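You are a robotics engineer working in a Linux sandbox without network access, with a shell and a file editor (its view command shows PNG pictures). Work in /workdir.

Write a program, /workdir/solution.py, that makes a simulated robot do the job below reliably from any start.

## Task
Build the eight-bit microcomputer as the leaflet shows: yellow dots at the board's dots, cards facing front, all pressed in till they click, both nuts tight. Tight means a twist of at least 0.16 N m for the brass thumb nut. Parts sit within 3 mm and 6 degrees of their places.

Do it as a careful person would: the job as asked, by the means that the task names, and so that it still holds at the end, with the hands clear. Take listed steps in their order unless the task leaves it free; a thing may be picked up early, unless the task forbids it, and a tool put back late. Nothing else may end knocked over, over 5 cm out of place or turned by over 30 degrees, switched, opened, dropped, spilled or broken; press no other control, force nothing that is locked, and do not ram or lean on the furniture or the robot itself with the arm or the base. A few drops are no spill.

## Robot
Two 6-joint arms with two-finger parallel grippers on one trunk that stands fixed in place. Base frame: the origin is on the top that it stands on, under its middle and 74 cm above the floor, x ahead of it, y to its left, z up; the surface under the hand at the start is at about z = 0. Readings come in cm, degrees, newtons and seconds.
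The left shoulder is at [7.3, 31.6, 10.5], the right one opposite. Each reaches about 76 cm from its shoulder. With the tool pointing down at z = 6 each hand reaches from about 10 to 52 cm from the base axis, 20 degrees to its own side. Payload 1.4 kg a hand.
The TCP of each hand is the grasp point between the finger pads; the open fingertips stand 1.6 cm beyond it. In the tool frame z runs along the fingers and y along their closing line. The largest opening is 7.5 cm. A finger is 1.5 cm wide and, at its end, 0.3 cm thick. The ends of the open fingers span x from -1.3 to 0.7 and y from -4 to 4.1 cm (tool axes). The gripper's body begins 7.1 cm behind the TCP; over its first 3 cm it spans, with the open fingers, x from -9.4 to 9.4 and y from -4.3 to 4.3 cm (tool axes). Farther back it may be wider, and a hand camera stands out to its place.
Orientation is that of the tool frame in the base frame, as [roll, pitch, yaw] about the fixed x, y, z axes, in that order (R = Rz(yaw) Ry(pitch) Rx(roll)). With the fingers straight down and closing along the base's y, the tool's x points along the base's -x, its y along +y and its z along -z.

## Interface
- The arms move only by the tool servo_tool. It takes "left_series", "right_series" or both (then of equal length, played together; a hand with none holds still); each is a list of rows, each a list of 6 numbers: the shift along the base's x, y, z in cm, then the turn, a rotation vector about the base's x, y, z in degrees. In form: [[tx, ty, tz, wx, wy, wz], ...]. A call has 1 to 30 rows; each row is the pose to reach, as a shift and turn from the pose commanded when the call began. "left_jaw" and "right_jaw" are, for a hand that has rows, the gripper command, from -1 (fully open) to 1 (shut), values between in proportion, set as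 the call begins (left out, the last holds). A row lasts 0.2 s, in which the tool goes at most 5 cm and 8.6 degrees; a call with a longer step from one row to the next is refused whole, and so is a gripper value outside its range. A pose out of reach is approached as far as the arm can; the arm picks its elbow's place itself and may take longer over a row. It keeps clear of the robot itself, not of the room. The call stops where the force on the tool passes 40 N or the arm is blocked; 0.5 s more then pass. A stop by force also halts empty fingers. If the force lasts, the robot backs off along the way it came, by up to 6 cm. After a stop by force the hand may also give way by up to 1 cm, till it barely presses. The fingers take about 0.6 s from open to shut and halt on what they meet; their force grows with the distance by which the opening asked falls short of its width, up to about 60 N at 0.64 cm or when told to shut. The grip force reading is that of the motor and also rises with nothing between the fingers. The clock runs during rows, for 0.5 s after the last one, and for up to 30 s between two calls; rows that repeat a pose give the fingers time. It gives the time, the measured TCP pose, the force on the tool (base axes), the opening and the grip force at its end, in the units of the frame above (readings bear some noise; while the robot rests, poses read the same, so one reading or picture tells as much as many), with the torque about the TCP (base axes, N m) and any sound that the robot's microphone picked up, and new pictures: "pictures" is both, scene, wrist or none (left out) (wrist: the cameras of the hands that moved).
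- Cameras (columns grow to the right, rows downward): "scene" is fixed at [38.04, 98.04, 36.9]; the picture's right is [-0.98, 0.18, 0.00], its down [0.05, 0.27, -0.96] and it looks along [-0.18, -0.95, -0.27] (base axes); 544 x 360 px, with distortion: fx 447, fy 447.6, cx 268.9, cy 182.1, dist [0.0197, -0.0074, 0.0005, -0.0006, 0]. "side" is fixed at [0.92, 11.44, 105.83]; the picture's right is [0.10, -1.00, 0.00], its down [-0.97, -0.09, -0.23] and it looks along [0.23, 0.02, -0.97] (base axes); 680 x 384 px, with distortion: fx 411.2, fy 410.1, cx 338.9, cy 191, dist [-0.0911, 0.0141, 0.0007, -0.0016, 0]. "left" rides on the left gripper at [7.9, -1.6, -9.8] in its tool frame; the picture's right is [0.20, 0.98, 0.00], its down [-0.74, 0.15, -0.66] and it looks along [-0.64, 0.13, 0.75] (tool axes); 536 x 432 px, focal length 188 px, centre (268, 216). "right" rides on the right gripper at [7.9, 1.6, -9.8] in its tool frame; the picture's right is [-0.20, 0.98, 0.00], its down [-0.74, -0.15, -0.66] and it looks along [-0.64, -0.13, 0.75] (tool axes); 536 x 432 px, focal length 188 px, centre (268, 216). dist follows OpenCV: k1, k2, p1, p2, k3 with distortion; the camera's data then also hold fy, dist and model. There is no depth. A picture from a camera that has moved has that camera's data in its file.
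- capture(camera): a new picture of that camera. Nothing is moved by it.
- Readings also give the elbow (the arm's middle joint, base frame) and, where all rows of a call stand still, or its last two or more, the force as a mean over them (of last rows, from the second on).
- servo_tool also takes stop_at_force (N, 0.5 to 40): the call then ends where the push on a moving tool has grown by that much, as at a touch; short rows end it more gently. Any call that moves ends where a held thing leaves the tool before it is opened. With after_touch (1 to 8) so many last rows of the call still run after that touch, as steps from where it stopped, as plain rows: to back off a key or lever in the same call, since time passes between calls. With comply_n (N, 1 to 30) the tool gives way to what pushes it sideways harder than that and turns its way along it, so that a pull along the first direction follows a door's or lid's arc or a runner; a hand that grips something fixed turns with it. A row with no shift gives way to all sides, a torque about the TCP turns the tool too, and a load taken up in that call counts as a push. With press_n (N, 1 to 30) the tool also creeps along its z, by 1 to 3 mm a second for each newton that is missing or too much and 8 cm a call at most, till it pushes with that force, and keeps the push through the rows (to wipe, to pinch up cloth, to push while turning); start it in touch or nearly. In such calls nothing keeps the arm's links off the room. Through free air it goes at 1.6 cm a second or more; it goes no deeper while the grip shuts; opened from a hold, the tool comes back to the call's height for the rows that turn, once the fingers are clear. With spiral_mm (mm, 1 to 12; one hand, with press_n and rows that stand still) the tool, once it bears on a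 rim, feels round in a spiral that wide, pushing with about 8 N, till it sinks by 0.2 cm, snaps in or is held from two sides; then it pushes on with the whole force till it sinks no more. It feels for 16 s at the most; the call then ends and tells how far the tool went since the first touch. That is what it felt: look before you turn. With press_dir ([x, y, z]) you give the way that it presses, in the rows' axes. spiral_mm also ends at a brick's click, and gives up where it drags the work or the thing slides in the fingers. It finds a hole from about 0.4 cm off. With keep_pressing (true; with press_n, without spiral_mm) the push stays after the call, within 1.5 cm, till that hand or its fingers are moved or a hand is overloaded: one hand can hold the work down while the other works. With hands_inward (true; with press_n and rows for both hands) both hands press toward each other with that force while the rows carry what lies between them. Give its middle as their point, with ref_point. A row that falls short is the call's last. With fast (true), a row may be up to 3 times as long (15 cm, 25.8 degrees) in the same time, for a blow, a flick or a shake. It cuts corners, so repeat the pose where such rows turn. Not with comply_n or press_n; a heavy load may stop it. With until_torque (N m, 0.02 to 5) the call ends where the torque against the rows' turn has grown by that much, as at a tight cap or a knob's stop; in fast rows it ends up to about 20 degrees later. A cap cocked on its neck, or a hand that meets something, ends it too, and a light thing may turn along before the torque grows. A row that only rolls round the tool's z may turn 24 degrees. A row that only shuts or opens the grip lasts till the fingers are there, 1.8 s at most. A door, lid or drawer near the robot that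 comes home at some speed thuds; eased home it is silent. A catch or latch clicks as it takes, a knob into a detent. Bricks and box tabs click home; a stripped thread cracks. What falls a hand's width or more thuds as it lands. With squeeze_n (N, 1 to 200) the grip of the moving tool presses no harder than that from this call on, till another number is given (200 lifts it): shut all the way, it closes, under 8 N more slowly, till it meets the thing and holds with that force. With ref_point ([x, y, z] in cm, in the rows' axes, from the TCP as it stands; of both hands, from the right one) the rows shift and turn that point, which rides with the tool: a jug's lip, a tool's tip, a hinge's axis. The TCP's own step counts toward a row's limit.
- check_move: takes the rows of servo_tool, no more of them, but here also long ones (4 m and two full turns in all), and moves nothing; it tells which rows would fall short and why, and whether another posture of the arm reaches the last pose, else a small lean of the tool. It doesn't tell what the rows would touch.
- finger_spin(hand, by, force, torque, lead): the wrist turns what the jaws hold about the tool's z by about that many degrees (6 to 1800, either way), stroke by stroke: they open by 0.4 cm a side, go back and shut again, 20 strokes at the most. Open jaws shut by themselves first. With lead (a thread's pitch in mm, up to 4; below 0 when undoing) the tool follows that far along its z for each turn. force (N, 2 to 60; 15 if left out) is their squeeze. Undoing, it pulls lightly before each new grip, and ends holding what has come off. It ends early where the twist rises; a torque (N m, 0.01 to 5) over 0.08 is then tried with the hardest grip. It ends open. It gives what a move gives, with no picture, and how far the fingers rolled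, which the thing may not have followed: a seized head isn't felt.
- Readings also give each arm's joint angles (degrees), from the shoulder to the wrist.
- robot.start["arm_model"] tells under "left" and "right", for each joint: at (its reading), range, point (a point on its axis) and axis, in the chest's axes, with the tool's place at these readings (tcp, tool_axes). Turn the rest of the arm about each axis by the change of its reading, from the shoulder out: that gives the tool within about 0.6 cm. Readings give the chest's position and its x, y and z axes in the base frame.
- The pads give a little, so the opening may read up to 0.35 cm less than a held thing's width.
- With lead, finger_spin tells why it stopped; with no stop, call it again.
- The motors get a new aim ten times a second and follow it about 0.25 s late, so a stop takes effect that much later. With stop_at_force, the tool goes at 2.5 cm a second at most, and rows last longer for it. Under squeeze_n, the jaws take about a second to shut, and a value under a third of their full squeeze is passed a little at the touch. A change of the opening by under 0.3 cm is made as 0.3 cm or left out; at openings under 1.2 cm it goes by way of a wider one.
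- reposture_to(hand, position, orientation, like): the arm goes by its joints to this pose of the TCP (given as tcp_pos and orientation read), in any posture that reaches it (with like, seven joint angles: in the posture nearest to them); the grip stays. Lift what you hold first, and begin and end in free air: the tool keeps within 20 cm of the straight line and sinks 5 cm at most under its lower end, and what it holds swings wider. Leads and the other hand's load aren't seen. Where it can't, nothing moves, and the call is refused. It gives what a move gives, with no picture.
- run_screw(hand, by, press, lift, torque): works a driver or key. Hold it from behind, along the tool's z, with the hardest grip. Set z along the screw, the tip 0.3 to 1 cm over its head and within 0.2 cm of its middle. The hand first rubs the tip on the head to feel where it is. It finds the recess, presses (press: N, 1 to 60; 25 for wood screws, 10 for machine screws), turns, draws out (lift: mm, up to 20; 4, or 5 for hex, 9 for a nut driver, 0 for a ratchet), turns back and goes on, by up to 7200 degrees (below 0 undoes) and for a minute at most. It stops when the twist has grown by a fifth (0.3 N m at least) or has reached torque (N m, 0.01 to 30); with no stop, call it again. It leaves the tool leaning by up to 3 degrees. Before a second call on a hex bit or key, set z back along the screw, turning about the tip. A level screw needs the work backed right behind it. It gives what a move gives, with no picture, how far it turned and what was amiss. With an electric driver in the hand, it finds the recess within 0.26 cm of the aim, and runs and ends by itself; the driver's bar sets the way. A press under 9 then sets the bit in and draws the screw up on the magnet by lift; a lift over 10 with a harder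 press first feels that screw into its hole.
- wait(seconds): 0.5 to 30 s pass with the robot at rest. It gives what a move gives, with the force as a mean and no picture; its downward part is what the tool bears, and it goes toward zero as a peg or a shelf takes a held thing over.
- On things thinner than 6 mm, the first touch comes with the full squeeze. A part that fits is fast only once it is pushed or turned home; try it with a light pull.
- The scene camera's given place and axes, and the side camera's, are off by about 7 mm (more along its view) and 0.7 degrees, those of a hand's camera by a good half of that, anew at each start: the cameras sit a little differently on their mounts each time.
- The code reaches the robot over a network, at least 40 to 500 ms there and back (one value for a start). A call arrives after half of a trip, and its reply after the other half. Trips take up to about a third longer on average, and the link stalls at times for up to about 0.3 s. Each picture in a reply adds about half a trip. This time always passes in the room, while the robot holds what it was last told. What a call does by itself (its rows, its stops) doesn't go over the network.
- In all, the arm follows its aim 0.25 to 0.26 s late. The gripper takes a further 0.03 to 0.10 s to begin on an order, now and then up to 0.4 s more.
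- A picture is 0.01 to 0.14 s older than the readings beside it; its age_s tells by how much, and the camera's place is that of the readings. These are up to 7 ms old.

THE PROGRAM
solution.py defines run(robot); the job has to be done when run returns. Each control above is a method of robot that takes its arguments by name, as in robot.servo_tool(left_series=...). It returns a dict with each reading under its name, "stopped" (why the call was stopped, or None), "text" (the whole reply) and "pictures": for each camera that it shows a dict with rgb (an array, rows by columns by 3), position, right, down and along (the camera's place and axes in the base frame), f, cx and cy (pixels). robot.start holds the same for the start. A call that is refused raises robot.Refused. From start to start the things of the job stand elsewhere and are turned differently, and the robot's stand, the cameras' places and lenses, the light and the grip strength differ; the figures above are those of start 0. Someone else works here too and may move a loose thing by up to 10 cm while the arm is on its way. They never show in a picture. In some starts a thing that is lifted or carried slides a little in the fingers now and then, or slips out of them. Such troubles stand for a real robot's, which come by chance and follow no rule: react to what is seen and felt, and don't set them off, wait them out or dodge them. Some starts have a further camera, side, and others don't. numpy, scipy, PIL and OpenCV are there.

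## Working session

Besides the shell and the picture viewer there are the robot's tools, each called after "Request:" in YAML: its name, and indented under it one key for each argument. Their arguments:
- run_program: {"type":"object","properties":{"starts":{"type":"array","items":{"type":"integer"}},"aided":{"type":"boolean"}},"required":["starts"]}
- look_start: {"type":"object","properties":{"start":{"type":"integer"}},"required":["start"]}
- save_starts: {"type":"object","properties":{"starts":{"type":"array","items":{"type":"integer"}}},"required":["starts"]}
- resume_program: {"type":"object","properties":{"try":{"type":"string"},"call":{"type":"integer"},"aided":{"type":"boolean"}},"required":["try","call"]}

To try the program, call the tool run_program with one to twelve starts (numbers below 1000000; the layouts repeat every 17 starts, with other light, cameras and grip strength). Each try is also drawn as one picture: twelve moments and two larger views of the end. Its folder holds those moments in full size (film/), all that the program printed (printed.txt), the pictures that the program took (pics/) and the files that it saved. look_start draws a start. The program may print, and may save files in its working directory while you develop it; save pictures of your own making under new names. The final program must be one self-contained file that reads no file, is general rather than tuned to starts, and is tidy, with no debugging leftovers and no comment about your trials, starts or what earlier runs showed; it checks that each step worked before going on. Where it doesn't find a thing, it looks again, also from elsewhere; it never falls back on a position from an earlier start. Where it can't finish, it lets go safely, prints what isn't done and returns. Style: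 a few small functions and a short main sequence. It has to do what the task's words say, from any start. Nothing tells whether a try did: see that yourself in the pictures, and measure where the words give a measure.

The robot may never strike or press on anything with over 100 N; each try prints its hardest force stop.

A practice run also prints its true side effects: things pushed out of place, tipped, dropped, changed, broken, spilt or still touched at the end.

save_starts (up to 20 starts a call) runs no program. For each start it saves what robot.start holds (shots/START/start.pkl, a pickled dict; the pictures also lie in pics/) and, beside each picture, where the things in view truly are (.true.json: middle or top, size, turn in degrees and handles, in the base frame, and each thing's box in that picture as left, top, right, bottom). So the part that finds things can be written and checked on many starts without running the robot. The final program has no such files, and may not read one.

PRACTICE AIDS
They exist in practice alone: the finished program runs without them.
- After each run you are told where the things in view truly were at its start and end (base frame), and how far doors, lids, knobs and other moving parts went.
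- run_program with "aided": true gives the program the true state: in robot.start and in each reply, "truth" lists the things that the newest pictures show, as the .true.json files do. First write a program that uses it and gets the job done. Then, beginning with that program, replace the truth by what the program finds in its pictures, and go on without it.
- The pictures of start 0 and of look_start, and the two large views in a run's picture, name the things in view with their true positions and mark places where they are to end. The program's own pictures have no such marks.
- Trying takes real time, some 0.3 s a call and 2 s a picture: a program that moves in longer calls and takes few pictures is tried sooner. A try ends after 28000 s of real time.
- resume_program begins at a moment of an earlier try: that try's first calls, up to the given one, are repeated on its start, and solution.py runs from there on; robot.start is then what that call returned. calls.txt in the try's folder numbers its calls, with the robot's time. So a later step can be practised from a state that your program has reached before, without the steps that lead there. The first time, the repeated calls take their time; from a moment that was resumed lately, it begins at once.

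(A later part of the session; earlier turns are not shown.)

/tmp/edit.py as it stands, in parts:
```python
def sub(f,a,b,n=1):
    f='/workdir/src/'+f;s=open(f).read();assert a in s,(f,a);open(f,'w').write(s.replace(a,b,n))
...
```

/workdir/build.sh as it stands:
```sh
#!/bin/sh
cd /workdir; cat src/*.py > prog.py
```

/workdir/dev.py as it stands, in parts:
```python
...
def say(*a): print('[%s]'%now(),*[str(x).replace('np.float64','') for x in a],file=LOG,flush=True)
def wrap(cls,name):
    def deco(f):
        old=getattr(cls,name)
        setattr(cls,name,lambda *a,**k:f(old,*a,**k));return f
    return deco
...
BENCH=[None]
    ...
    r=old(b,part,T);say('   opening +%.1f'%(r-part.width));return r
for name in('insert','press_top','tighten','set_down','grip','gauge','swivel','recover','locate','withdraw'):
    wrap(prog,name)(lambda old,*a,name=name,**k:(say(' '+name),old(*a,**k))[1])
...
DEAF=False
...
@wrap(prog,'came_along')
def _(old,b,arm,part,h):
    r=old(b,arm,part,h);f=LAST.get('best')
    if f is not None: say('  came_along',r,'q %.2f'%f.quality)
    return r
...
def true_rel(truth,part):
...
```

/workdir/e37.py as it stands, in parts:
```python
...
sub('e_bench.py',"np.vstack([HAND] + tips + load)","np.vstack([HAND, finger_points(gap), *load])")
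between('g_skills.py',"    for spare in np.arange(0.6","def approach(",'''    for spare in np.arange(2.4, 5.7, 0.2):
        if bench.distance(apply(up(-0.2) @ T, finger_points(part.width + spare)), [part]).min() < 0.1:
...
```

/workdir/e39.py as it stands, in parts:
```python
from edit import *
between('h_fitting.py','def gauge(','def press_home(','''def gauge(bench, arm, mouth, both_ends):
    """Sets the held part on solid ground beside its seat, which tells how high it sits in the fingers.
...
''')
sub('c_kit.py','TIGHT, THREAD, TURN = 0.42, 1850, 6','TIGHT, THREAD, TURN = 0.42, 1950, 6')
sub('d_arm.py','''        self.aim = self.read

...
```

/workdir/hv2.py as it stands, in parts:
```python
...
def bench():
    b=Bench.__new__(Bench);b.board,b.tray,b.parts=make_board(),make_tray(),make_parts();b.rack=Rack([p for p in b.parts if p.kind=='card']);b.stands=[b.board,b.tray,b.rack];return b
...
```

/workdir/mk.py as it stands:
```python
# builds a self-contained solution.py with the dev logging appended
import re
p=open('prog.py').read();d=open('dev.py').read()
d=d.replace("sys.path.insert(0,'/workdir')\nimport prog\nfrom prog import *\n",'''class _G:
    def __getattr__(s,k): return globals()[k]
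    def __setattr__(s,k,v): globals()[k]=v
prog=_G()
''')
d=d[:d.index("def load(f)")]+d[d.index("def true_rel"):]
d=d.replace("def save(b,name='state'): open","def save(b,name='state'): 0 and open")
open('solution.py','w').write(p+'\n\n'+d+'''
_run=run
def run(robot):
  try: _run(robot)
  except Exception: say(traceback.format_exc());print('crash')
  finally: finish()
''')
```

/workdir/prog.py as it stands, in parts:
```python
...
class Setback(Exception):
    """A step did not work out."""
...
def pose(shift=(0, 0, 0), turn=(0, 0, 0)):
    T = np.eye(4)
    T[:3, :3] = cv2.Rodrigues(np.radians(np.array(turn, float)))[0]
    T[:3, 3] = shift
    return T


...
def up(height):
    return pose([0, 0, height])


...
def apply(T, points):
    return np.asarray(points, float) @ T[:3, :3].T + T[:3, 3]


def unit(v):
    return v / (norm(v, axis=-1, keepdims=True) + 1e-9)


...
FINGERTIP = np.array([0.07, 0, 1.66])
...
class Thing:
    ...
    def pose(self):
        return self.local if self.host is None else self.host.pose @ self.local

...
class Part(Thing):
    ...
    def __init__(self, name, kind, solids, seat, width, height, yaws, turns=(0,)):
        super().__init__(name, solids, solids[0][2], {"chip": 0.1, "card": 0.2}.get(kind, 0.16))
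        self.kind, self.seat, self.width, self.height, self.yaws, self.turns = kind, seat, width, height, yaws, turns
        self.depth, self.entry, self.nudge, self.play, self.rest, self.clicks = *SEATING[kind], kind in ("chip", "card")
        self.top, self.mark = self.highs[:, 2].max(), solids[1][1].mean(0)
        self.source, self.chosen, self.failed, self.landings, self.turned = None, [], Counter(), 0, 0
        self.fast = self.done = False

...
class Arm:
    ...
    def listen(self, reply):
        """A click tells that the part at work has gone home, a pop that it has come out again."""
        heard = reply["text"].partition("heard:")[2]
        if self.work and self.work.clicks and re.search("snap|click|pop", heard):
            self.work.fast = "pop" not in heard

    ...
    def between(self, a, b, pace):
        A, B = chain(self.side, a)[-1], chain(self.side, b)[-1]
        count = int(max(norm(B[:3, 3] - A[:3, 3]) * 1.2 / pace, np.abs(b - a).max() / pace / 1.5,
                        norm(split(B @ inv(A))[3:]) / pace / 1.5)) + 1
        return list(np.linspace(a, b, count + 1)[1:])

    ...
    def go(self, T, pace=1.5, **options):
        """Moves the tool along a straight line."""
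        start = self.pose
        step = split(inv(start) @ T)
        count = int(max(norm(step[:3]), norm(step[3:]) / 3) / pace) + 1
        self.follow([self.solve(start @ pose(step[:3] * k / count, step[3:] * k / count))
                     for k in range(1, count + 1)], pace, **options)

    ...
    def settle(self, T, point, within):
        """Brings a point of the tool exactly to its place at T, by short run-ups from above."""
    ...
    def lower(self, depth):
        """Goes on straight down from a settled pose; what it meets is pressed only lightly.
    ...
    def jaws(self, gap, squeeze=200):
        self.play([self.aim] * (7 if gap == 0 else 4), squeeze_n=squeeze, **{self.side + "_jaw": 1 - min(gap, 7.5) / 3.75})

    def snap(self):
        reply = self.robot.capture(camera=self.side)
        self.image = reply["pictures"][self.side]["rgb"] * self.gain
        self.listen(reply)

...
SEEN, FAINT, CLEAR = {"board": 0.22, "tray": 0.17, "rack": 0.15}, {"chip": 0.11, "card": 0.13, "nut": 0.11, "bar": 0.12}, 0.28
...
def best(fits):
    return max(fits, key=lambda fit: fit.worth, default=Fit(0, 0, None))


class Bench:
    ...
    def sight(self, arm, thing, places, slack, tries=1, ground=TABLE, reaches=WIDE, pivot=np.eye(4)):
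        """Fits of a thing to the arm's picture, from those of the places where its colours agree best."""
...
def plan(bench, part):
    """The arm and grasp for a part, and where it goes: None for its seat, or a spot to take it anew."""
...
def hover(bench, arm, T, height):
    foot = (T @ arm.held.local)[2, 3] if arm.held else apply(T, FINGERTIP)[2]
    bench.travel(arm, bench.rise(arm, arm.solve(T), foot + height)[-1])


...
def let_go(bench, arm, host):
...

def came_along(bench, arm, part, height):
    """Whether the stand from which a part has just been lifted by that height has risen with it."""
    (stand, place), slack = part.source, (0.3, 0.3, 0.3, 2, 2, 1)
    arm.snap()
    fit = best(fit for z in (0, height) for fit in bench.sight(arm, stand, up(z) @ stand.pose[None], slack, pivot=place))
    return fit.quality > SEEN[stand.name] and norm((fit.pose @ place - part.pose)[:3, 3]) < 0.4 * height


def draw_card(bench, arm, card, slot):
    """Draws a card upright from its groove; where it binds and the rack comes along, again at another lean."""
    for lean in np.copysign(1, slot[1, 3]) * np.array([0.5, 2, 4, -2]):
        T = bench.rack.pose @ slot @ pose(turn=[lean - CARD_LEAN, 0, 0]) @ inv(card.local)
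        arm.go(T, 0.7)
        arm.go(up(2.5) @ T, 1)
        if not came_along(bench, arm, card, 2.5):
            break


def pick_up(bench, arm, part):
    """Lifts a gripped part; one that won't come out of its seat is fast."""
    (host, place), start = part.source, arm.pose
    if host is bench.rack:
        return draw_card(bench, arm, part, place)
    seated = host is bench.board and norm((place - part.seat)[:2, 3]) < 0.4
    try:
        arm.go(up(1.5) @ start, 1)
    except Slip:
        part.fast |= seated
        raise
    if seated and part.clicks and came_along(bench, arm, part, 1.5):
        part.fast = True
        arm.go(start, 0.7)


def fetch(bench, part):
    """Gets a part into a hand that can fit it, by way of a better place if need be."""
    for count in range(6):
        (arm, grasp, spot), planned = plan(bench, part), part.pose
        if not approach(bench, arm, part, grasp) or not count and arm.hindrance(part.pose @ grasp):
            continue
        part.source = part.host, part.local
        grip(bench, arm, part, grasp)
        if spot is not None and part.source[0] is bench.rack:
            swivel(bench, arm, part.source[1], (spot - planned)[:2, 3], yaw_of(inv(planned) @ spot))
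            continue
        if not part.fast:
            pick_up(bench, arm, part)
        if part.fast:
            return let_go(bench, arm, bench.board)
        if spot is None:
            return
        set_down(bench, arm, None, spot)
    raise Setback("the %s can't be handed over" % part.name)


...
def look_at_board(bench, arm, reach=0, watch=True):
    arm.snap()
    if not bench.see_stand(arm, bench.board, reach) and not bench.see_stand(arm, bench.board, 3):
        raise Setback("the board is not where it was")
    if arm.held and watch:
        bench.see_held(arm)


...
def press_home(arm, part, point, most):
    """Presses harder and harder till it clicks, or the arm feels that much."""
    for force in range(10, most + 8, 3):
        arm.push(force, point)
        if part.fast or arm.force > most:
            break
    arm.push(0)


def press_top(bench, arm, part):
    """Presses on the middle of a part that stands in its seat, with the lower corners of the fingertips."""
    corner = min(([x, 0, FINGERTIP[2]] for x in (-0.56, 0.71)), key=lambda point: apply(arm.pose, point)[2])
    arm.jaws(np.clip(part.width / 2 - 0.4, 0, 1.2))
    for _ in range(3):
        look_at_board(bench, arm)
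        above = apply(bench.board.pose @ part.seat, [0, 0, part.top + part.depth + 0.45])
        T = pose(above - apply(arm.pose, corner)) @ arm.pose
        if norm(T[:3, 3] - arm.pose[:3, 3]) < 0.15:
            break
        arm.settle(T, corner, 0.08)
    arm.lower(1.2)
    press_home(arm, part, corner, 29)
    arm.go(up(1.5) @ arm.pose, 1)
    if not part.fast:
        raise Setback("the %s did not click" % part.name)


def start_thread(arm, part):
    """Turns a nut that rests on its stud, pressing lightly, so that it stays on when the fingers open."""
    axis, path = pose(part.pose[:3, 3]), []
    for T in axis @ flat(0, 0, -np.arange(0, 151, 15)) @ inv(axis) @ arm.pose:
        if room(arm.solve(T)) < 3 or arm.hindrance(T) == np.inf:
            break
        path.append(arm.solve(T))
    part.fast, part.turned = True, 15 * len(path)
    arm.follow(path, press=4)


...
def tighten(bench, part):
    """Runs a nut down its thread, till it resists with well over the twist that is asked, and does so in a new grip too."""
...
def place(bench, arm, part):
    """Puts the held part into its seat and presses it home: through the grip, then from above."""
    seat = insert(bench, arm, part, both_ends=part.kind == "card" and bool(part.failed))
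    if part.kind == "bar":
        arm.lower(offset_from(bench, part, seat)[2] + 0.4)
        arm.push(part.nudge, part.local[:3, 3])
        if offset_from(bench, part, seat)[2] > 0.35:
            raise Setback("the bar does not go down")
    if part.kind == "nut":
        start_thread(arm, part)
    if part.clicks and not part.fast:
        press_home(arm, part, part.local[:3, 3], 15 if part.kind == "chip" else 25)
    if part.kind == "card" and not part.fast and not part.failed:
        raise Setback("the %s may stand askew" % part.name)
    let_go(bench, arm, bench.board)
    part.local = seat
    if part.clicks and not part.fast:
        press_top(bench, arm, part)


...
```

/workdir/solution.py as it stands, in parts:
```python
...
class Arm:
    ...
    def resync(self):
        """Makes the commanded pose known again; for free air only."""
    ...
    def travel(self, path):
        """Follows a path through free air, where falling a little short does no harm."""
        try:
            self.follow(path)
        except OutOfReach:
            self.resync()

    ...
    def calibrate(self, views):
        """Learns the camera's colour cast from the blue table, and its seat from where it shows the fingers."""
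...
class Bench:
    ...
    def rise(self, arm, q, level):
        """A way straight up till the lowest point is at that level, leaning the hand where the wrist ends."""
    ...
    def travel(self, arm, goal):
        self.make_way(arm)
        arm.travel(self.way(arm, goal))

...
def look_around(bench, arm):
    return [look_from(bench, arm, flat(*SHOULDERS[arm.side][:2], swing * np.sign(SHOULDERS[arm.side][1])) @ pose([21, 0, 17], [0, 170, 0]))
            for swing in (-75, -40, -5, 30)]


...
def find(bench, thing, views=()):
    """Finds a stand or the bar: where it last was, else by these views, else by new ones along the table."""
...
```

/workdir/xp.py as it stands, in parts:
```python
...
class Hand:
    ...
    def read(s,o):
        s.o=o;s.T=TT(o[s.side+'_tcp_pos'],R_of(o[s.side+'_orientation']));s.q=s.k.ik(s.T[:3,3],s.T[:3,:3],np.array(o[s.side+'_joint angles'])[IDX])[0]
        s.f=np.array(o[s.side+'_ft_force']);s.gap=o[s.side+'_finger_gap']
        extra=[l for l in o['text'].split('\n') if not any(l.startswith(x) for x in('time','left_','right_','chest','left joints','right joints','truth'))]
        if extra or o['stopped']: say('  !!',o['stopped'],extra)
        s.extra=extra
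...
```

```bash
cd /workdir; cp -r src src_044; cat > e45.py <<'E'
from edit import *
sub('c_kit.py',"self.fast = self.done = False","self.clicked = self.fast = self.done = False")
sub('d_arm.py','self.work.fast = "pop" not in heard','self.work.clicked = self.work.fast = "pop" not in heard')
between('g_skills.py','def came_along','def draw_card','''def came_along(bench, arm, stand, place, height):
    """Whether the stand, from whose place the held part has just been lifted by that height, has risen with it."""
    arm.snap()
    slack = 0.3, 0.3, 0.3, 2, 2, 1
    fit = best(fit for z in (0, height) for fit in bench.sight(arm, stand, up(z) @ stand.pose[None], slack, pivot=place))
    return fit.quality > SEEN[stand.name] and norm((fit.pose @ place - arm.held.pose)[:3, 3]) < 0.4 * height


def stuck(bench, arm):
    """Lifts the held part a little from its seat; true where the board comes along, which is then set down again."""
    start, place = arm.pose, inv(bench.board.pose) @ arm.held.pose
    arm.go(up(1.5) @ start, 1)
    if not came_along(bench, arm, bench.board, place, 1.5):
        return False
    arm.go(start, 0.7)
    return True


''')
sub('g_skills.py',"came_along(bench, arm, card, 2.5)","came_along(bench, arm, bench.rack, slot, 2.5)")
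between('g_skills.py','def pick_up','def fetch','''def pick_up(bench, arm, part):
    """Lifts a gripped part; one that won't come out of its seat is fast."""
    host, place = part.source
    if host is bench.rack:
        return draw_card(bench, arm, part, place)
    seated = host is bench.board and norm((place - part.seat)[:2, 3]) < 0.4
    try:
        if seated and part.clicks:
            part.fast = stuck(bench, arm) or part.clicked
        else:
            arm.go(up(1.5) @ arm.pose, 1)
    except Slip:
        part.fast |= seated
        raise


''')
sub('h_fitting.py','''        if part.fast or arm.force > most:''','''        if part.clicked or arm.force > most:''')
between('h_fitting.py','def press_top','def start_thread','''def press_top(bench, arm, part, aside=0):
    """Presses with the lower corners of the fingertips on a part that stands in its seat: on its middle, or that far aside."""
    corner = min(([x, 0, FINGERTIP[2]] for x in (-0.56, 0.71)), key=lambda point: apply(arm.pose, point)[2])
    shift = aside * unit(arm.pose[:3, 0] * [1, 1, 0])
    arm.jaws(np.clip(part.width / 2 - 0.4, 0, 1.2))
    for _ in range(3):
        look_at_board(bench, arm)
        above = apply(bench.board.pose @ part.seat, [0, 0, part.top + part.depth + 0.45]) + shift
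        T = pose(above - apply(arm.pose, corner)) @ arm.pose
        if norm(T[:3, 3] - arm.pose[:3, 3]) < 0.15:
            break
        arm.settle(T, corner, 0.08)
    arm.lower(1.2)
    press_home(arm, part, corner, 29)
    arm.go(up(1.5) @ arm.pose, 1)


def press_round(bench, part):
    """Presses on both sides and on the middle of a part that is stuck in its seat, but was not heard to click."""
    arm, grasp, _ = plan(bench, part)
    hover(bench, arm, part.pose @ grasp, 2.5)
    look_at_board(bench, arm, 3)
    for side in (1, -1, 0):
        if not part.clicked:
            press_top(bench, arm, part, 3 * part.play * side)


''')
sub('h_fitting.py','''    if part.clicks and not part.fast:
        press_home(arm, part, part.local[:3, 3], 15 if part.kind == "chip" else 25)
    if part.kind == "card" and not part.fast and not part.failed:
        raise Setback("the %s may stand askew" % part.name)
    let_go(bench, arm, bench.board)
    part.local = seat
    if part.clicks and not part.fast:
        press_top(bench, arm, part)
''','''    if part.clicks and not part.clicked:
        press_home(arm, part, part.local[:3, 3], 15 if part.kind == "chip" else 27)
    if part.kind == "card" and not (part.clicked or part.failed or stuck(bench, arm)):
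        raise Setback("the %s may have stood askew" % part.name)
    let_go(bench, arm, bench.board)
    part.local = seat
    if part.clicks and not part.clicked:
        press_top(bench, arm, part)
        if not part.clicked:
            raise Setback("the %s did not click" % part.name)
''')
sub('h_fitting.py','''    if part.kind == "nut":
        tighten(bench, part)
    part.done = True''','''    if part.clicks and not part.clicked:
        press_round(bench, part)
    if part.kind == "nut":
        tighten(bench, part)
    part.done = True''')
E
python e45.py && ./build.sh && diff prog_044.py prog.py; sed -i 's/def _(old,b,arm,part,h):\n//' dev.py; python - <<'E'
s=open('/workdir/dev.py').read()
s=s.replace("def _(old,b,arm,part,h):\n    r=old(b,arm,part,h);","def _(old,b,arm,*a):\n    r=old(b,arm,*a);")
s=s.replace("for name in('insert','press_top',","for name in('insert','press_round','stuck','press_top',")
open('/workdir/dev.py','w').write(s)
E
grep -n "def look_toward" -A22 src/f_survey.py; grep -n "^def survey" -A40 src/f_survey.py
```

```text
353c353
<         self.fast = self.done = False
---
>         self.clicked = self.fast = self.done = False
508c508
<             self.work.fast = "pop" not in heard
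---
>             self.work.clicked = self.work.fast = "pop" not in heard
1302,1304c1302,1303
< def came_along(bench, arm, part, height):
<     """Whether the stand from which a part has just been lifted by that height has risen with it."""
<     (stand, place), slack = part.source, (0.3, 0.3, 0.3, 2, 2, 1)
---
> def came_along(bench, arm, stand, place, height):
>     """Whether the stand, from whose place the held part has just been lifted by that height, has risen with it."""
1305a1305
>     slack = 0.3, 0.3, 0.3, 2, 2, 1
1307c1307,1317
<     return fit.quality > SEEN[stand.name] and norm((fit.pose @ place - part.pose)[:3, 3]) < 0.4 * height
---
>     return fit.quality > SEEN[stand.name] and norm((fit.pose @ place - arm.held.pose)[:3, 3]) < 0.4 * height
> 
> 
> def stuck(bench, arm):
>     """Lifts the held part a little from its seat; true where the board comes along, which is then set down again."""
>     start, place = arm.pose, inv(bench.board.pose) @ arm.held.pose
>     arm.go(up(1.5) @ start, 1)
>     if not came_along(bench, arm, bench.board, place, 1.5):
>         return False
>     arm.go(start, 0.7)
>     return True
1316c1326
<         if not came_along(bench, arm, card, 2.5):
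---
>         if not came_along(bench, arm, bench.rack, slot, 2.5):
1322c1332
<     (host, place), start = part.source, arm.pose
---
>     host, place = part.source
1327c1337,1340
<         arm.go(up(1.5) @ start, 1)
---
>         if seated and part.clicks:
>             part.fast = stuck(bench, arm) or part.clicked
>         else:
>             arm.go(up(1.5) @ arm.pose, 1)
1331,1333d1343
<     if seated and part.clicks and came_along(bench, arm, part, 1.5):
<         part.fast = True
<         arm.go(start, 0.7)
1446c1456
<         if part.fast or arm.force > most:
---
>         if part.clicked or arm.force > most:
1451,1452c1461,1462
< def press_top(bench, arm, part):
<     """Presses on the middle of a part that stands in its seat, with the lower corners of the fingertips."""
---
> def press_top(bench, arm, part, aside=0):
>     """Presses with the lower corners of the fingertips on a part that stands in its seat: on its middle, or that far aside."""
1453a1464
>     shift = aside * unit(arm.pose[:3, 0] * [1, 1, 0])
1457c1468
<         above = apply(bench.board.pose @ part.seat, [0, 0, part.top + part.depth + 0.45])
---
>         above = apply(bench.board.pose @ part.seat, [0, 0, part.top + part.depth + 0.45]) + shift
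1465,1466c1476,1485
<     if not part.fast:
<         raise Setback("the %s did not click" % part.name)
---
> 
> 
> def press_round(bench, part):
>     """Presses on both sides and on the middle of a part that is stuck in its seat, but was not heard to click."""
>     arm, grasp, _ = plan(bench, part)
>     hover(bench, arm, part.pose @ grasp, 2.5)
>     look_at_board(bench, arm, 3)
>     for side in (1, -1, 0):
>         if not part.clicked:
>             press_top(bench, arm, part, 3 * part.play * side)
1547,1550c1566,1569
<     if part.clicks and not part.fast:
<         press_home(arm, part, part.local[:3, 3], 15 if part.kind == "chip" else 25)
<     if part.kind == "card" and not part.fast and not part.failed:
<         raise Setback("the %s may stand askew" % part.name)
---
>     if part.clicks and not part.clicked:
>         press_home(arm, part, part.local[:3, 3], 15 if part.kind == "chip" else 27)
>     if part.kind == "card" and not (part.clicked or part.failed or stuck(bench, arm)):
>         raise Setback("the %s may have stood askew" % part.name)
1553c1572
<     if part.clicks and not part.fast:
---
>     if part.clicks and not part.clicked:
1554a1574,1575
>         if not part.clicked:
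>             raise Setback("the %s did not click" % part.name)
1562a1584,1585
>     if part.clicks and not part.clicked:
>         press_round(bench, part)
21:def look_toward(bench, point, height=17, aside=0):
22-    """Takes a picture with the nearer arm that has a point in the middle of its free rows."""
23-    arm = min(bench.arms, key=lambda arm: norm(point[:2] - SHOULDERS[arm.side][:2]))
24-    x, y = point[:2] - SHOULDERS[arm.side][:2]
25-    stances = grid(np.arange(19, 39, 1.5), [height, height - 4], range(165, 201, 5))
26-    tools = flat(*SHOULDERS[arm.side][:2], np.degrees(np.arctan2(y, x)) + aside) @ [
27-        pose([radius, 0, z], [0, pitch, 0]) for radius, z, pitch in stances]
28-    rows = pixels(inv(tools @ arm.mount)[:, :3] @ [*point, 1])[:, 1]
29-    costs = np.abs(rows - 125) + 5 * (height - stances[:, 1]) + 0.5 * np.abs(stances[:, 2] - 170) + 0.2 * arm.strain(tools, 0)
30-    for T in tools[np.argsort(costs)]:
31-        if bench.clearance(arm, arm.solve(T), arm.gap) > 1.5:
32-            return look_from(bench, arm, T)
33-    raise Setback("the %s arm finds no place to look from" % arm.side)
34-
35-
36-def in_view(view, places, within=44):
37-    seen = apply(inv(view.camera), places[:, :3, 3])
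38-    return (np.abs(pixels(seen) - [268, 130]) < [268, 145]).all(1) & (norm(seen, axis=1) < within) & (seen[:, 2] > 5)
39-
40-
41-def guesses(bench, thing, views):
42-    """Where the views suggest that a stand or the bar lies, the likeliest place first."""
43-    spots = grid(np.arange(5, 56, 1.2), np.arange(-50, 66, 1.2), [0.3])
211:def survey(bench):
212-    views = []
213-    for arm in bench.arms:
214-        arm.resync()
215-        arm.travel(bench.rise(arm, arm.read, 15.5))
216-    for arm in bench.arms:
217-        own = look_around(bench, arm)
218-        arm.calibrate(own)
219-        views += own
220-    for thing in bench.stands + [part for part in bench.parts if part.kind == "bar"]:
221-        find(bench, thing, views)
222-    for view in views:
223-        for stand in bench.stands:
224-            if in_view(view, stand.pose[None], 38)[0]:
225-                bench.see_stand(view, stand, 3)
226-    read_rack(bench, views)
227-    bench.rack.home = bench.rack.pose
228-    find_loose(bench, [part for part in bench.parts if part.kind in ("chip", "nut")], apply(bench.tray.pose, OVER_TRAY))
229-
230-
```

```bash
cd /workdir; sed -i 's/15 if part.kind == "chip" else 27/15 if part.kind == "chip" else 28/' src/h_fitting.py; ./build.sh; OMP_NUM_THREADS=1 timeout 200 python smoke.py 7 | tail -5; python mk.py; cat >> solution.py <<'E'

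_survey=survey;_persist=persist
def survey(b):
    if b.robot.start['time']<100: return _survey(b)
    BENCH[0]=b;arm=b.arms[0]
    for a in b.arms: a.resync()
    arm.travel(b.rise(arm,arm.read,15.5));views=look_around(b,arm);arm.calibrate(views);find(b,b.board,views)
    p=b.parts[0];p.host,p.local,p.fast=b.board,p.seat,True
    b.rack.home=None
def persist(b,part):
    if b.robot.start['time']>=100:
        if part is b.parts[0]: _persist(b,part);say('RESULT',part.clicked)
        return
    if part.name==('red card','red card','timer','red card')[LAST['k']]: _persist(b,part);say('RESULT',part.clicked,part.fast)
@wrap(Arm,'listen')
def _(old,s,o):
    w=getattr(s,'work',None)
    if w and s.robot.start['time']<100 and LAST['k'] in(0,1,2) and 'heard' in o['text'] and 'pop' not in o['text']:
        say('  DEAF on purpose');return
    old(s,o)
@wrap(prog,'press_home')
def _(old,arm,part,point,most):
    if arm.robot.start['time']<100 and LAST['k']==3 and not part.failed: most=8
    old(arm,part,point,most)
@wrap(prog,'press_top')
def _(old,b,arm,part,*a):
    old(b,arm,part,*a);say('  pressed top',a,part.clicked,true_rel(getattr(arm,'truth',None),part))
E
```

```text
calls 1498 []
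```

Request:
resume_program:
  try: "044_start262"
  call: 278
  aided: true

```text
start 262: the program ran to its end; ended at 685 s after 20 calls; force stops 0; side effects: none; picture: runs/045_start262/film.png
truly, at the start (base frame, cm): green main board middle [31.0, 21.5, 4.9], turned 14.0 degrees; hold-down bar middle [38.1, 38.9, 0.5], turned -76.0 degrees; white processor chip middle [29.0, -0.2, 0.8], turned -89.0 degrees; black memory chip middle [19.6, -7.3, 0.8], turned -89.0 degrees; black memory chip middle [24.2, 0.0, 0.8], turned -89.0 degrees; grey window chip middle [14.6, -0.2, 0.8], turned -89.0 degrees; purple timer chip middle [24.4, -7.1, 0.8], turned -89.0 degrees; silver clock module middle [29.2, -7.6, 0.9], turned -89.0 degrees; blue relay middle [14.8, -7.4, 1.3], turned -89.0 degrees; red circuit card middle [19.8, 54.3, 3.9], turned -78.0 degrees; yellow circuit card middle [11.6, 52.6, 3.9], turned -78.0 degrees; blue circuit card middle [28.1, 56.0, 3.9], turned -78.0 degrees; white circuit card middle [24.0, 55.2, 3.9], turned -78.0 degrees; black circuit card middle [15.7, 53.4, 3.9], turned -78.0 degrees; brass thumb nut middle [33.9, -6.7, 1.1], turned -89.0 degrees; brass thumb nut middle [33.8, 0.5, 1.1], turned -89.0 degrees
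truly, at the end (base frame, cm): green main board middle [31.0, 21.5, 4.9], turned 14.0 degrees; hold-down bar middle [38.1, 38.9, 0.5], turned -76.0 degrees; white processor chip middle [35.1, 29.0, 2.1], turned 13.0 degrees; black memory chip middle [19.6, -7.3, 0.8], turned -88.0 degrees; black memory chip middle [24.2, 0.1, 0.8], turned -88.0 degrees; grey window chip middle [14.6, -0.2, 0.8], turned -88.0 degrees; purple timer chip middle [24.4, -7.1, 0.8], turned -88.0 degrees; silver clock module middle [29.2, -7.6, 0.9], turned -88.0 degrees; blue relay middle [14.8, -7.4, 1.3], turned -88.0 degrees; red circuit card middle [19.8, 54.3, 3.9], turned -78.0 degrees; yellow circuit card middle [11.6, 52.6, 3.9], turned -78.0 degrees; blue circuit card middle [28.1, 56.0, 3.9], turned -78.0 degrees; white circuit card middle [24.0, 55.2, 3.9], turned -78.0 degrees; black circuit card middle [15.7, 53.4, 3.9], turned -78.0 degrees; brass thumb nut middle [33.9, -6.7, 1.1], turned -88.0 degrees; brass thumb nut middle [33.8, 0.5, 1.1], turned -88.0 degrees
crash
```

```bash
cd /workdir; tail -30 runs/045_start262/log.txt | cut -c1-200
```

```text
  File "solution.py", line 1705, in <lambda>
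    setattr(cls,name,lambda *a,**k:f(old,*a,**k));return f
                                   ~^^^^^^^^^^^^
  File "solution.py", line 1766, in <lambda>
    wrap(prog,name)(lambda old,*a,name=name,**k:(say(' '+name),old(*a,**k))[1])
                                                               ~~~^^^^^^^^
  File "solution.py", line 1482, in press_round
    look_at_board(bench, arm, 3)
    ~~~~~~~~~~~~~^^^^^^^^^^^^^^^
  File "solution.py", line 1374, in look_at_board
    arm.snap()
    ~~~~~~~~^^
  File "solution.py", line 1705, in <lambda>
    setattr(cls,name,lambda *a,**k:f(old,*a,**k));return f
                                   ~^^^^^^^^^^^^
  File "solution.py", line 1719, in _
    s.robot=Spy();old(s);s.robot=robot;s.n=now();s.truth=got[0].get('truth')
                  ~~~^^^
  File "solution.py", line 663, in snap
    self.listen(reply)
    ~~~~~~~~~~~^^^^^^^
  File "solution.py", line 1705, in <lambda>
    setattr(cls,name,lambda *a,**k:f(old,*a,**k));return f
                                   ~^^^^^^^^^^^^
  File "solution.py", line 1894, in _
    if w and s.robot.start['time']<100 and LAST['k'] in(0,1,2) and 'heard' in o['text'] and 'pop' not in o['text']:
             ^^^^^^^^^^^^^
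AttributeError: 'Spy' object has no attribute 'start'

[20] END real 414 cpu 9
```

```bash
cd /workdir; python - <<'E'
s=open('solution.py').read()
s=s.replace("if w and s.robot.start['time']<100 and","if w and BENCH[0].robot.start['time']<100 and")
open('solution.py','w').write(s)
E
head -30 runs/045_start262/log.txt | cut -c1-200
```

```text
[0] deaf to 1
[13] mount left [-0.76 -0.11  0.94  0.   -0.   -0.  ] gain [0.9  0.98 1.09]
[15]   confirm board ['0.13/0.11', '0.34/0.48', '0.34/0.48', '0.34/0.48', '0.09/0.06'] [31.68 21.75  0.03  0.9  -1.79 17.89]
[15]     see board  w 0.38 q 0.48 1 [-1.15 -0.26  0.03 -0.57  1.79  0.05]
[15] FIT processor real 404 cpu 8
[15]  press_round
[17]  plan processor left tilt 5 [   3.17    4.16  120.24   55.67   83.61 -104.54] None 2.8s
[20] Traceback (most recent call last):
  File "solution.py", line 1874, in run
    try: _run(robot)
         ~~~~^^^^^^^
  File "solution.py", line 1684, in run
    persist(bench, part)
    ~~~~~~~^^^^^^^^^^^^^
  File "solution.py", line 1888, in persist
    if part is b.parts[0]: _persist(b,part);say('RESULT',part.clicked)
                           ~~~~~~~~^^^^^^^^
  File "solution.py", line 1664, in persist
    return fit(bench, part)
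  File "solution.py", line 1705, in <lambda>
    setattr(cls,name,lambda *a,**k:f(old,*a,**k));return f
                                   ~^^^^^^^^^^^^
  File "solution.py", line 1774, in _
    try: return old(b,part)
                ~~~^^^^^^^^
  File "solution.py", line 1585, in fit
    press_round(bench, part)
    ~~~~~~~~~~~^^^^^^^^^^^^^
  File "solution.py", line 1705, in <lambda>
    setattr(cls,name,lambda *a,**k:f(old,*a,**k));return f
```

Request:
resume_program:
  try: "044_start262"
  call: 278
  aided: true

```text
start 262: the program ran to its end; ended at 737 s after 45 calls; force stops 0; side effects: none; picture: runs/046_start262/film.png
truly, at the start (base frame, cm): green main board middle [31.0, 21.5, 4.9], turned 14.0 degrees; hold-down bar middle [38.1, 38.9, 0.5], turned -76.0 degrees; white processor chip middle [29.0, -0.2, 0.8], turned -89.0 degrees; black memory chip middle [19.6, -7.3, 0.8], turned -89.0 degrees; black memory chip middle [24.2, 0.0, 0.8], turned -89.0 degrees; grey window chip middle [14.6, -0.2, 0.8], turned -89.0 degrees; purple timer chip middle [24.4, -7.1, 0.8], turned -89.0 degrees; silver clock module middle [29.2, -7.6, 0.9], turned -89.0 degrees; blue relay middle [14.8, -7.4, 1.3], turned -89.0 degrees; red circuit card middle [19.8, 54.3, 3.9], turned -78.0 degrees; yellow circuit card middle [11.6, 52.6, 3.9], turned -78.0 degrees; blue circuit card middle [28.1, 56.0, 3.9], turned -78.0 degrees; white circuit card middle [24.0, 55.2, 3.9], turned -78.0 degrees; black circuit card middle [15.7, 53.4, 3.9], turned -78.0 degrees; brass thumb nut middle [33.9, -6.7, 1.1], turned -89.0 degrees; brass thumb nut middle [33.8, 0.5, 1.1], turned -89.0 degrees
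truly, at the end (base frame, cm): green main board middle [31.0, 21.5, 4.9], turned 14.0 degrees; hold-down bar middle [38.1, 38.9, 0.5], turned -76.0 degrees; white processor chip middle [35.1, 29.0, 1.9], turned 14.0 degrees; black memory chip middle [19.6, -7.3, 0.8], turned -88.0 degrees; black memory chip middle [24.2, 0.1, 0.8], turned -88.0 degrees; grey window chip middle [14.6, -0.2, 0.8], turned -88.0 degrees; purple timer chip middle [24.4, -7.1, 0.8], turned -88.0 degrees; silver clock module middle [29.2, -7.6, 0.9], turned -88.0 degrees; blue relay middle [14.8, -7.4, 1.3], turned -88.0 degrees; red circuit card middle [19.8, 54.3, 3.9], turned -78.0 degrees; yellow circuit card middle [11.6, 52.6, 3.9], turned -78.0 degrees; blue circuit card middle [28.1, 56.0, 3.9], turned -78.0 degrees; white circuit card middle [24.0, 55.2, 3.9], turned -78.0 degrees; black circuit card middle [15.7, 53.4, 3.9], turned -78.0 degrees; brass thumb nut middle [33.9, -6.7, 1.1], turned -88.0 degrees; brass thumb nut middle [33.8, 0.5, 1.1], turned -88.0 degrees
```

```bash
cd /workdir; cat runs/046_start262/log.txt | cut -c1-200
```

```text
[0] deaf to 1
[13] mount left [-0.77 -0.11  0.93  0.   -0.   -0.  ] gain [0.89 0.97 1.09]
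[15]   confirm board ['0.12/0.11', '0.34/0.47', '0.34/0.48', '0.34/0.48', '0.09/0.06'] [31.68 21.74  0.04  0.89 -1.74 17.84]
[15]     see board  w 0.39 q 0.47 1 [-1.12 -0.26  0.01 -0.58  1.74  0.05]
[15] FIT processor real 37 cpu 9
[15]  press_round
[17]  plan processor left tilt 5 [   3.18    4.23  120.14   55.72   83.65 -104.49] None 3.3s
[20]     see board  w 0.22 q 0.35 3 [-0.11  0.34 -0.01 -0.27 -0.17 -1.99]
[20]  press_top
[22]     see board  w 0.26 q 0.35  [-0.    0.05 -0.06  0.16  0.12  0.02]
[28]    settle 6 [-0.05 -0.02  0.04] [-0.1  -0.08 -0.  ] bias [-0.07 -0.68  0.44  0.09  0.14 -0.25]
[29]     see board  w 0.24 q 0.34  [-0.03 -0.02  0.03 -0.06  0.09  0.06]
[33]    push 10 [-3.2  0.9 13. ] [-0.09 -0.07 -0.13]
[34]    push 13 [-0.9  1.3 17.1] [ 0.01 -0.01 -0.03]
[35]    push 16 [-2.3  0.  19.7] [-0.04  0.01 -0.05]
[36]    push 19 [-1.5  0.5 22.7] [-0.07 -0.02 -0.16]
[37]   !! None ['heard: snap']
[37]    push 22 [-2.4  0.7 24.4] [-0.25 -0.01 -0.43]
[39]   pressed top (0.39,) True [-0.01  0.09  0.13 -1.    2.  ]
[39] RESULT True
[39]  withdraw
[45] END real 81 cpu 12
```

```bash
cd /workdir; grep -H "deaf to" runs/04[23]_start*/log.txt | sed 's/\/log.txt:\[0\]//' | tr '\n' ' '
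```

```text
runs/042_start204 deaf to 0 runs/042_start206 deaf to 1 runs/042_start207 deaf to 2 runs/042_start212 deaf to 2 runs/042_start213 deaf to 1 runs/042_start215 deaf to 3 runs/042_start216 deaf to 0 runs/042_start217 deaf to 2 runs/042_start225 deaf to 1 runs/042_start236 deaf to 2 runs/042_start244 deaf to 0 runs/042_start245 deaf to 0 runs/043_start109 deaf to 3 runs/043_start143 deaf to 0 runs/043_start160 deaf to 2 runs/043_start194 deaf to 3 runs/043_start211 deaf to 3 runs/043_start245 deaf to 0 
```

Request:
run_program:
  starts: [204,206,207,215,143,109]
  aided: true

```text
start 204: the program ran to its end; ended at 501 s after 254 calls; force stops 0; side effects: none; picture: runs/047_start204/film.png
truly, at the start (base frame, cm): green main board middle [38.1, 14.7, 4.9], turned -89.0 degrees; hold-down bar middle [38.1, 32.6, 0.5], turned -96.0 degrees; white processor chip middle [29.2, -10.0, 0.8], turned -89.0 degrees; black memory chip middle [19.8, -17.1, 0.8], turned -89.0 degrees; black memory chip middle [24.4, -9.8, 0.8], turned -89.0 degrees; grey window chip middle [14.8, -10.0, 0.8], turned -89.0 degrees; purple timer chip middle [24.6, -17.0, 0.8], turned -89.0 degrees; silver clock module middle [29.4, -17.4, 0.9], turned -89.0 degrees; blue relay middle [15.0, -17.2, 1.3], turned -89.0 degrees; red circuit card middle [30.4, 45.1, 3.9], turned -75.0 degrees; yellow circuit card middle [22.3, 42.9, 3.9], turned -75.0 degrees; blue circuit card middle [38.5, 47.3, 3.9], turned -75.0 degrees; white circuit card middle [34.5, 46.2, 3.9], turned -75.0 degrees; black circuit card middle [26.4, 44.0, 3.9], turned -75.0 degrees; brass thumb nut middle [34.2, -16.5, 1.1], turned -89.0 degrees; brass thumb nut middle [34.0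, -9.3, 1.1], turned -89.0 degrees
truly, at the end (base frame, cm): green main board middle [37.5, 15.1, 4.9], turned -86.0 degrees; hold-down bar middle [38.1, 32.6, 0.5], turned -96.0 degrees; white processor chip middle [29.2, -10.0, 0.8], turned -89.0 degrees; black memory chip middle [19.8, -17.1, 0.8], turned -89.0 degrees; black memory chip middle [24.4, -9.8, 0.8], turned -89.0 degrees; grey window chip middle [14.8, -10.0, 0.8], turned -89.0 degrees; purple timer chip middle [24.6, -17.0, 0.8], turned -89.0 degrees; silver clock module middle [29.4, -17.4, 0.9], turned -89.0 degrees; blue relay middle [15.0, -17.2, 1.3], turned -89.0 degrees; red circuit card middle [42.0, 21.7, 4.9], turned -86.0 degrees; yellow circuit card middle [22.3, 42.9, 3.9], turned -75.0 degrees; blue circuit card middle [38.5, 47.3, 3.9], turned -75.0 degrees; white circuit card middle [34.5, 46.2, 3.9], turned -75.0 degrees; black circuit card middle [26.3, 44.0, 3.9], turned -75.0 degrees; brass thumb nut middle [34.2, -16.5, 1.1], turned -89.0 degrees; brass thumb nut middle [34.0, -9.3, 1.1], turned -89.0 degrees

start 206: the program ran to its end; ended at 451 s after 245 calls; force stops 0; side effects: none; picture: runs/047_start206/film.png
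truly, at the start (base frame, cm): green main board middle [34.6, 16.1, 4.9], turned -90.0 degrees; hold-down bar middle [16.8, 19.6, 0.5], turned -174.0 degrees; white processor chip middle [33.1, -9.3, 0.8], turned -93.0 degrees; black memory chip middle [23.2, -15.7, 0.8], turned -93.0 degrees; black memory chip middle [28.3, -8.7, 0.8], turned -93.0 degrees; grey window chip middle [18.7, -8.3, 0.8], turned -93.0 degrees; purple timer chip middle [28.0, -15.9, 0.8], turned -93.0 degrees; silver clock module middle [32.8, -16.7, 0.9], turned -93.0 degrees; blue relay middle [18.4, -15.5, 1.3], turned -93.0 degrees; red circuit card middle [32.6, 40.0, 3.9], turned -86.0 degrees; yellow circuit card middle [24.2, 39.4, 3.9], turned -86.0 degrees; blue circuit card middle [40.9, 40.7, 3.9], turned -86.0 degrees; white circuit card middle [36.7, 40.3, 3.9], turned -86.0 degrees; black circuit card middle [28.4, 39.7, 3.9], turned -86.0 degrees; brass thumb nut middle [37.6, -16.1, 1.1], turned -93.0 degrees; brass thumb nut middle [37.9, -8.9, 1.1], turned -93.0 degrees
truly, at the end (base frame, cm): green main board middle [34.5, 16.2, 4.9], turned -89.0 degrees; hold-down bar middle [16.8, 19.6, 0.5], turned -174.0 degrees; white processor chip middle [33.1, -9.3, 0.8], turned -93.0 degrees; black memory chip middle [23.2, -15.7, 0.8], turned -93.0 degrees; black memory chip middle [28.3, -8.7, 0.8], turned -93.0 degrees; grey window chip middle [18.7, -8.3, 0.8], turned -93.0 degrees; purple timer chip middle [28.0, -15.9, 0.8], turned -93.0 degrees; silver clock module middle [32.8, -16.7, 0.9], turned -93.0 degrees; blue relay middle [18.4, -15.5, 1.3], turned -93.0 degrees; red circuit card middle [39.4, 22.5, 4.9], turned -89.0 degrees; yellow circuit card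 middle [24.2, 39.4, 3.9], turned -86.0 degrees; blue circuit card middle [40.9, 40.7, 3.9], turned -86.0 degrees; white circuit card middle [36.7, 40.3, 3.9], turned -86.0 degrees; black circuit card middle [28.4, 39.7, 3.9], turned -86.0 degrees; brass thumb nut middle [37.6, -16.1, 1.1], turned -93.0 degrees; brass thumb nut middle [37.9, -8.9, 1.1], turned -93.0 degrees

start 207: the program ran to its end; ended at 1052 s after 590 calls; force stops 0; side effects: none; picture: runs/047_start207/film.png
truly, at the start (base frame, cm): green main board middle [35.2, 3.7, 4.9], turned -10.0 degrees; hold-down bar middle [28.9, 24.8, 0.5], turned -94.0 degrees; white processor chip middle [40.5, -17.7, 0.8], turned -95.0 degrees; black memory chip middle [30.3, -23.6, 0.8], turned -95.0 degrees; black memory chip middle [35.7, -16.8, 0.8], turned -95.0 degrees; grey window chip middle [26.2, -16.0, 0.8], turned -95.0 degrees; purple timer chip middle [35.1, -24.0, 0.8], turned -95.0 degrees; silver clock module middle [39.8, -25.0, 0.9], turned -95.0 degrees; blue relay middle [25.5, -23.2, 1.3], turned -95.0 degrees; red circuit card middle [27.0, 36.4, 3.9], turned -82.0 degrees; yellow circuit card middle [18.7, 35.2, 3.9], turned -82.0 degrees; blue circuit card middle [35.3, 37.5, 3.9], turned -82.0 degrees; white circuit card middle [31.2, 36.9, 3.9], turned -82.0 degrees; black circuit card middle [22.8, 35.8, 3.9], turned -82.0 degrees; brass thumb nut middle [44.7, -24.7, 1.1], turned -95.0 degrees; brass thumb nut middle [45.3, -17.5, 1.1], turned -95.0 degrees
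truly, at the end (base frame, cm): green main board middle [35.4, 3.9, 4.9], turned -9.0 degrees; hold-down bar middle [28.9, 24.8, 0.5], turned -94.0 degrees; white processor chip middle [40.5, -17.7, 0.8], turned -95.0 degrees; black memory chip middle [30.3, -23.6, 0.8], turned -95.0 degrees; black memory chip middle [35.7, -16.8, 0.8], turned -95.0 degrees; grey window chip middle [26.2, -16.0, 0.8], turned -95.0 degrees; purple timer chip middle [43.8, 0.8, 1.9], turned -9.0 degrees; silver clock module middle [39.8, -25.0, 0.9], turned -95.0 degrees; blue relay middle [25.5, -23.2, 1.3], turned -95.0 degrees; red circuit card middle [27.0, 36.4, 3.9], turned -82.0 degrees; yellow circuit card middle [18.7, 35.2, 3.9], turned -82.0 degrees; blue circuit card middle [35.3, 37.5, 3.9], turned -82.0 degrees; white circuit card middle [31.2, 36.9, 3.9], turned -82.0 degrees; black circuit card middle [22.8, 35.8, 3.9], turned -82.0 degrees; brass thumb nut middle [44.7, -24.7, 1.1], turned -95.0 degrees; brass thumb nut middle [45.3, -17.5, 1.1], turned -95.0 degrees
Stopped: the right arm was stopped in row 4 (right hand): the arm was blocked (hand on something outside); the commanded pose is now the measured one. Not fitted: processor, first memory chip, second memory chip, window chip, timer, clock, relay, red card, yellow card, blue card, white card, black card, bar, back nut, front nut.

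start 215: the program ran to its end; ended at 361 s after 193 calls; force stops 0; side effects: none; picture: runs/047_start215/film.png
truly, at the start (base frame, cm): green main board middle [34.0, 25.0, 4.9], turned -153.0 degrees; hold-down bar middle [24.6, 45.0, 0.5], turned -95.0 degrees; white processor chip middle [31.2, 2.4, 0.8], turned -88.0 degrees; black memory chip middle [21.8, -4.8, 0.8], turned -88.0 degrees; black memory chip middle [26.3, 2.6, 0.8], turned -88.0 degrees; grey window chip middle [16.8, 2.2, 0.8], turned -88.0 degrees; purple timer chip middle [26.6, -4.6, 0.8], turned -88.0 degrees; silver clock module middle [31.5, -5.0, 0.9], turned -88.0 degrees; blue relay middle [17.1, -5.0, 1.3], turned -88.0 degrees; red circuit card middle [31.2, 56.6, 3.9], turned -76.0 degrees; yellow circuit card middle [23.0, 54.5, 3.9], turned -76.0 degrees; blue circuit card middle [39.3, 58.7, 3.9], turned -76.0 degrees; white circuit card middle [35.2, 57.6, 3.9], turned -76.0 degrees; black circuit card middle [27.1, 55.5, 3.9], turned -76.0 degrees; brass thumb nut middle [36.2, -4.0, 1.1], turned -88.0 degrees; brass thumb nut middle [35.9, 3.2, 1.1], turned -88.0 degrees
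truly, at the end (base frame, cm): green main board middle [34.0, 25.0, 4.9], turned -153.0 degrees; hold-down bar middle [24.6, 45.0, 0.5], turned -95.0 degrees; white processor chip middle [31.2, 2.4, 0.8], turned -88.0 degrees; black memory chip middle [21.8, -4.8, 0.8], turned -88.0 degrees; black memory chip middle [26.3, 2.6, 0.8], turned -88.0 degrees; grey window chip middle [16.8, 2.2, 0.8], turned -88.0 degrees; purple timer chip middle [26.6, -4.6, 0.8], turned -88.0 degrees; silver clock module middle [31.5, -5.0, 0.9], turned -88.0 degrees; blue relay middle [17.1, -5.0, 1.3], turned -88.0 degrees; red circuit card middle [41.9, 23.3, 4.9], turned -153.0 degrees; yellow circuit card middle [23.0, 54.5, 3.9], turned -76.0 degrees; blue circuit card middle [39.3, 58.7, 3.9], turned -76.0 degrees; white circuit card middle [35.2, 57.6, 3.9], turned -76.0 degrees; black circuit card middle [27.1, 55.5, 3.9], turned -76.0 degrees; brass thumb nut middle [36.2, -4.0, 1.1], turned -88.0 degrees; brass thumb nut middle [35.9, 3.2, 1.1], turned -88.0 degrees

start 143: the program ran to its end; ended at 541 s after 300 calls; force stops 0; side effects: none; picture: runs/047_start143/film.png
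truly, at the start (base frame, cm): green main board middle [31.0, 21.5, 4.9], turned 14.0 degrees; hold-down bar middle [38.1, 38.9, 0.5], turned -76.0 degrees; white processor chip middle [29.0, -0.2, 0.8], turned -89.0 degrees; black memory chip middle [19.6, -7.3, 0.8], turned -89.0 degrees; black memory chip middle [24.2, 0.0, 0.8], turned -89.0 degrees; grey window chip middle [14.6, -0.2, 0.8], turned -89.0 degrees; purple timer chip middle [24.4, -7.1, 0.8], turned -89.0 degrees; silver clock module middle [29.2, -7.6, 0.9], turned -89.0 degrees; blue relay middle [14.8, -7.4, 1.3], turned -89.0 degrees; red circuit card middle [19.8, 54.3, 3.9], turned -78.0 degrees; yellow circuit card middle [11.6, 52.6, 3.9], turned -78.0 degrees; blue circuit card middle [28.1, 56.0, 3.9], turned -78.0 degrees; white circuit card middle [24.0, 55.2, 3.9], turned -78.0 degrees; black circuit card middle [15.7, 53.4, 3.9], turned -78.0 degrees; brass thumb nut middle [33.9, -6.7, 1.1], turned -89.0 degrees; brass thumb nut middle [33.8, 0.5, 1.1], turned -89.0 degrees
truly, at the end (base frame, cm): green main board middle [31.2, 21.8, 4.9], turned 13.0 degrees; hold-down bar middle [38.1, 38.9, 0.5], turned -76.0 degrees; white processor chip middle [29.0, -0.2, 0.8], turned -89.0 degrees; black memory chip middle [19.6, -7.3, 0.8], turned -89.0 degrees; black memory chip middle [24.2, 0.0, 0.8], turned -89.0 degrees; grey window chip middle [14.6, -0.2, 0.8], turned -89.0 degrees; purple timer chip middle [24.4, -7.1, 0.8], turned -89.0 degrees; silver clock module middle [29.2, -7.6, 0.9], turned -89.0 degrees; blue relay middle [14.8, -7.4, 1.3], turned -89.0 degrees; red circuit card middle [24.0, 25.4, 5.2], turned 13.0 degrees; yellow circuit card middle [12.3, 50.3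, 3.9], turned -61.0 degrees; blue circuit card middle [27.1, 58.2, 3.9], turned -61.0 degrees; white circuit card middle [23.5, 56.2, 3.9], turned -61.0 degrees; black circuit card middle [16.0, 52.3, 3.9], turned -61.0 degrees; brass thumb nut middle [33.9, -6.7, 1.1], turned -89.0 degrees; brass thumb nut middle [33.8, 0.5, 1.1], turned -89.0 degrees

start 109: the program ran to its end; ended at 408 s after 227 calls; force stops 0; side effects: none; picture: runs/047_start109/film.png
truly, at the start (base frame, cm): green main board middle [31.0, 21.5, 4.9], turned 14.0 degrees; hold-down bar middle [38.1, 38.9, 0.5], turned -76.0 degrees; white processor chip middle [29.0, -0.2, 0.8], turned -89.0 degrees; black memory chip middle [19.6, -7.3, 0.8], turned -89.0 degrees; black memory chip middle [24.2, 0.0, 0.8], turned -89.0 degrees; grey window chip middle [14.6, -0.2, 0.8], turned -89.0 degrees; purple timer chip middle [24.4, -7.1, 0.8], turned -89.0 degrees; silver clock module middle [29.2, -7.6, 0.9], turned -89.0 degrees; blue relay middle [14.8, -7.4, 1.3], turned -89.0 degrees; red circuit card middle [19.8, 54.3, 3.9], turned -78.0 degrees; yellow circuit card middle [11.6, 52.6, 3.9], turned -78.0 degrees; blue circuit card middle [28.1, 56.0, 3.9], turned -78.0 degrees; white circuit card middle [24.0, 55.2, 3.9], turned -78.0 degrees; black circuit card middle [15.7, 53.4, 3.9], turned -78.0 degrees; brass thumb nut middle [33.9, -6.7, 1.1], turned -89.0 degrees; brass thumb nut middle [33.8, 0.5, 1.1], turned -89.0 degrees
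truly, at the end (base frame, cm): green main board middle [31.0, 21.5, 4.9], turned 14.0 degrees; hold-down bar middle [38.1, 38.9, 0.5], turned -76.0 degrees; white processor chip middle [29.0, -0.2, 0.8], turned -89.0 degrees; black memory chip middle [19.6, -7.3, 0.8], turned -89.0 degrees; black memory chip middle [24.2, 0.0, 0.8], turned -89.0 degrees; grey window chip middle [14.6, -0.2, 0.8], turned -89.0 degrees; purple timer chip middle [24.4, -7.1, 0.8], turned -89.0 degrees; silver clock module middle [29.2, -7.6, 0.9], turned -89.0 degrees; blue relay middle [14.8, -7.4, 1.3], turned -89.0 degrees; red circuit card middle [23.8, 25.1, 5.0], turned 14.0 degrees; yellow circuit card middle [12.3, 50.3, 3.9], turned -61.0 degrees; blue circuit card middle [27.1, 58.3, 3.9], turned -61.0 degrees; white circuit card middle [23.4, 56.3, 3.9], turned -61.0 degrees; black circuit card middle [16.0, 52.3, 3.9], turned -61.0 degrees; brass thumb nut middle [33.9, -6.7, 1.1], turned -89.0 degrees; brass thumb nut middle [33.8, 0.5, 1.1], turned -89.0 degrees
```

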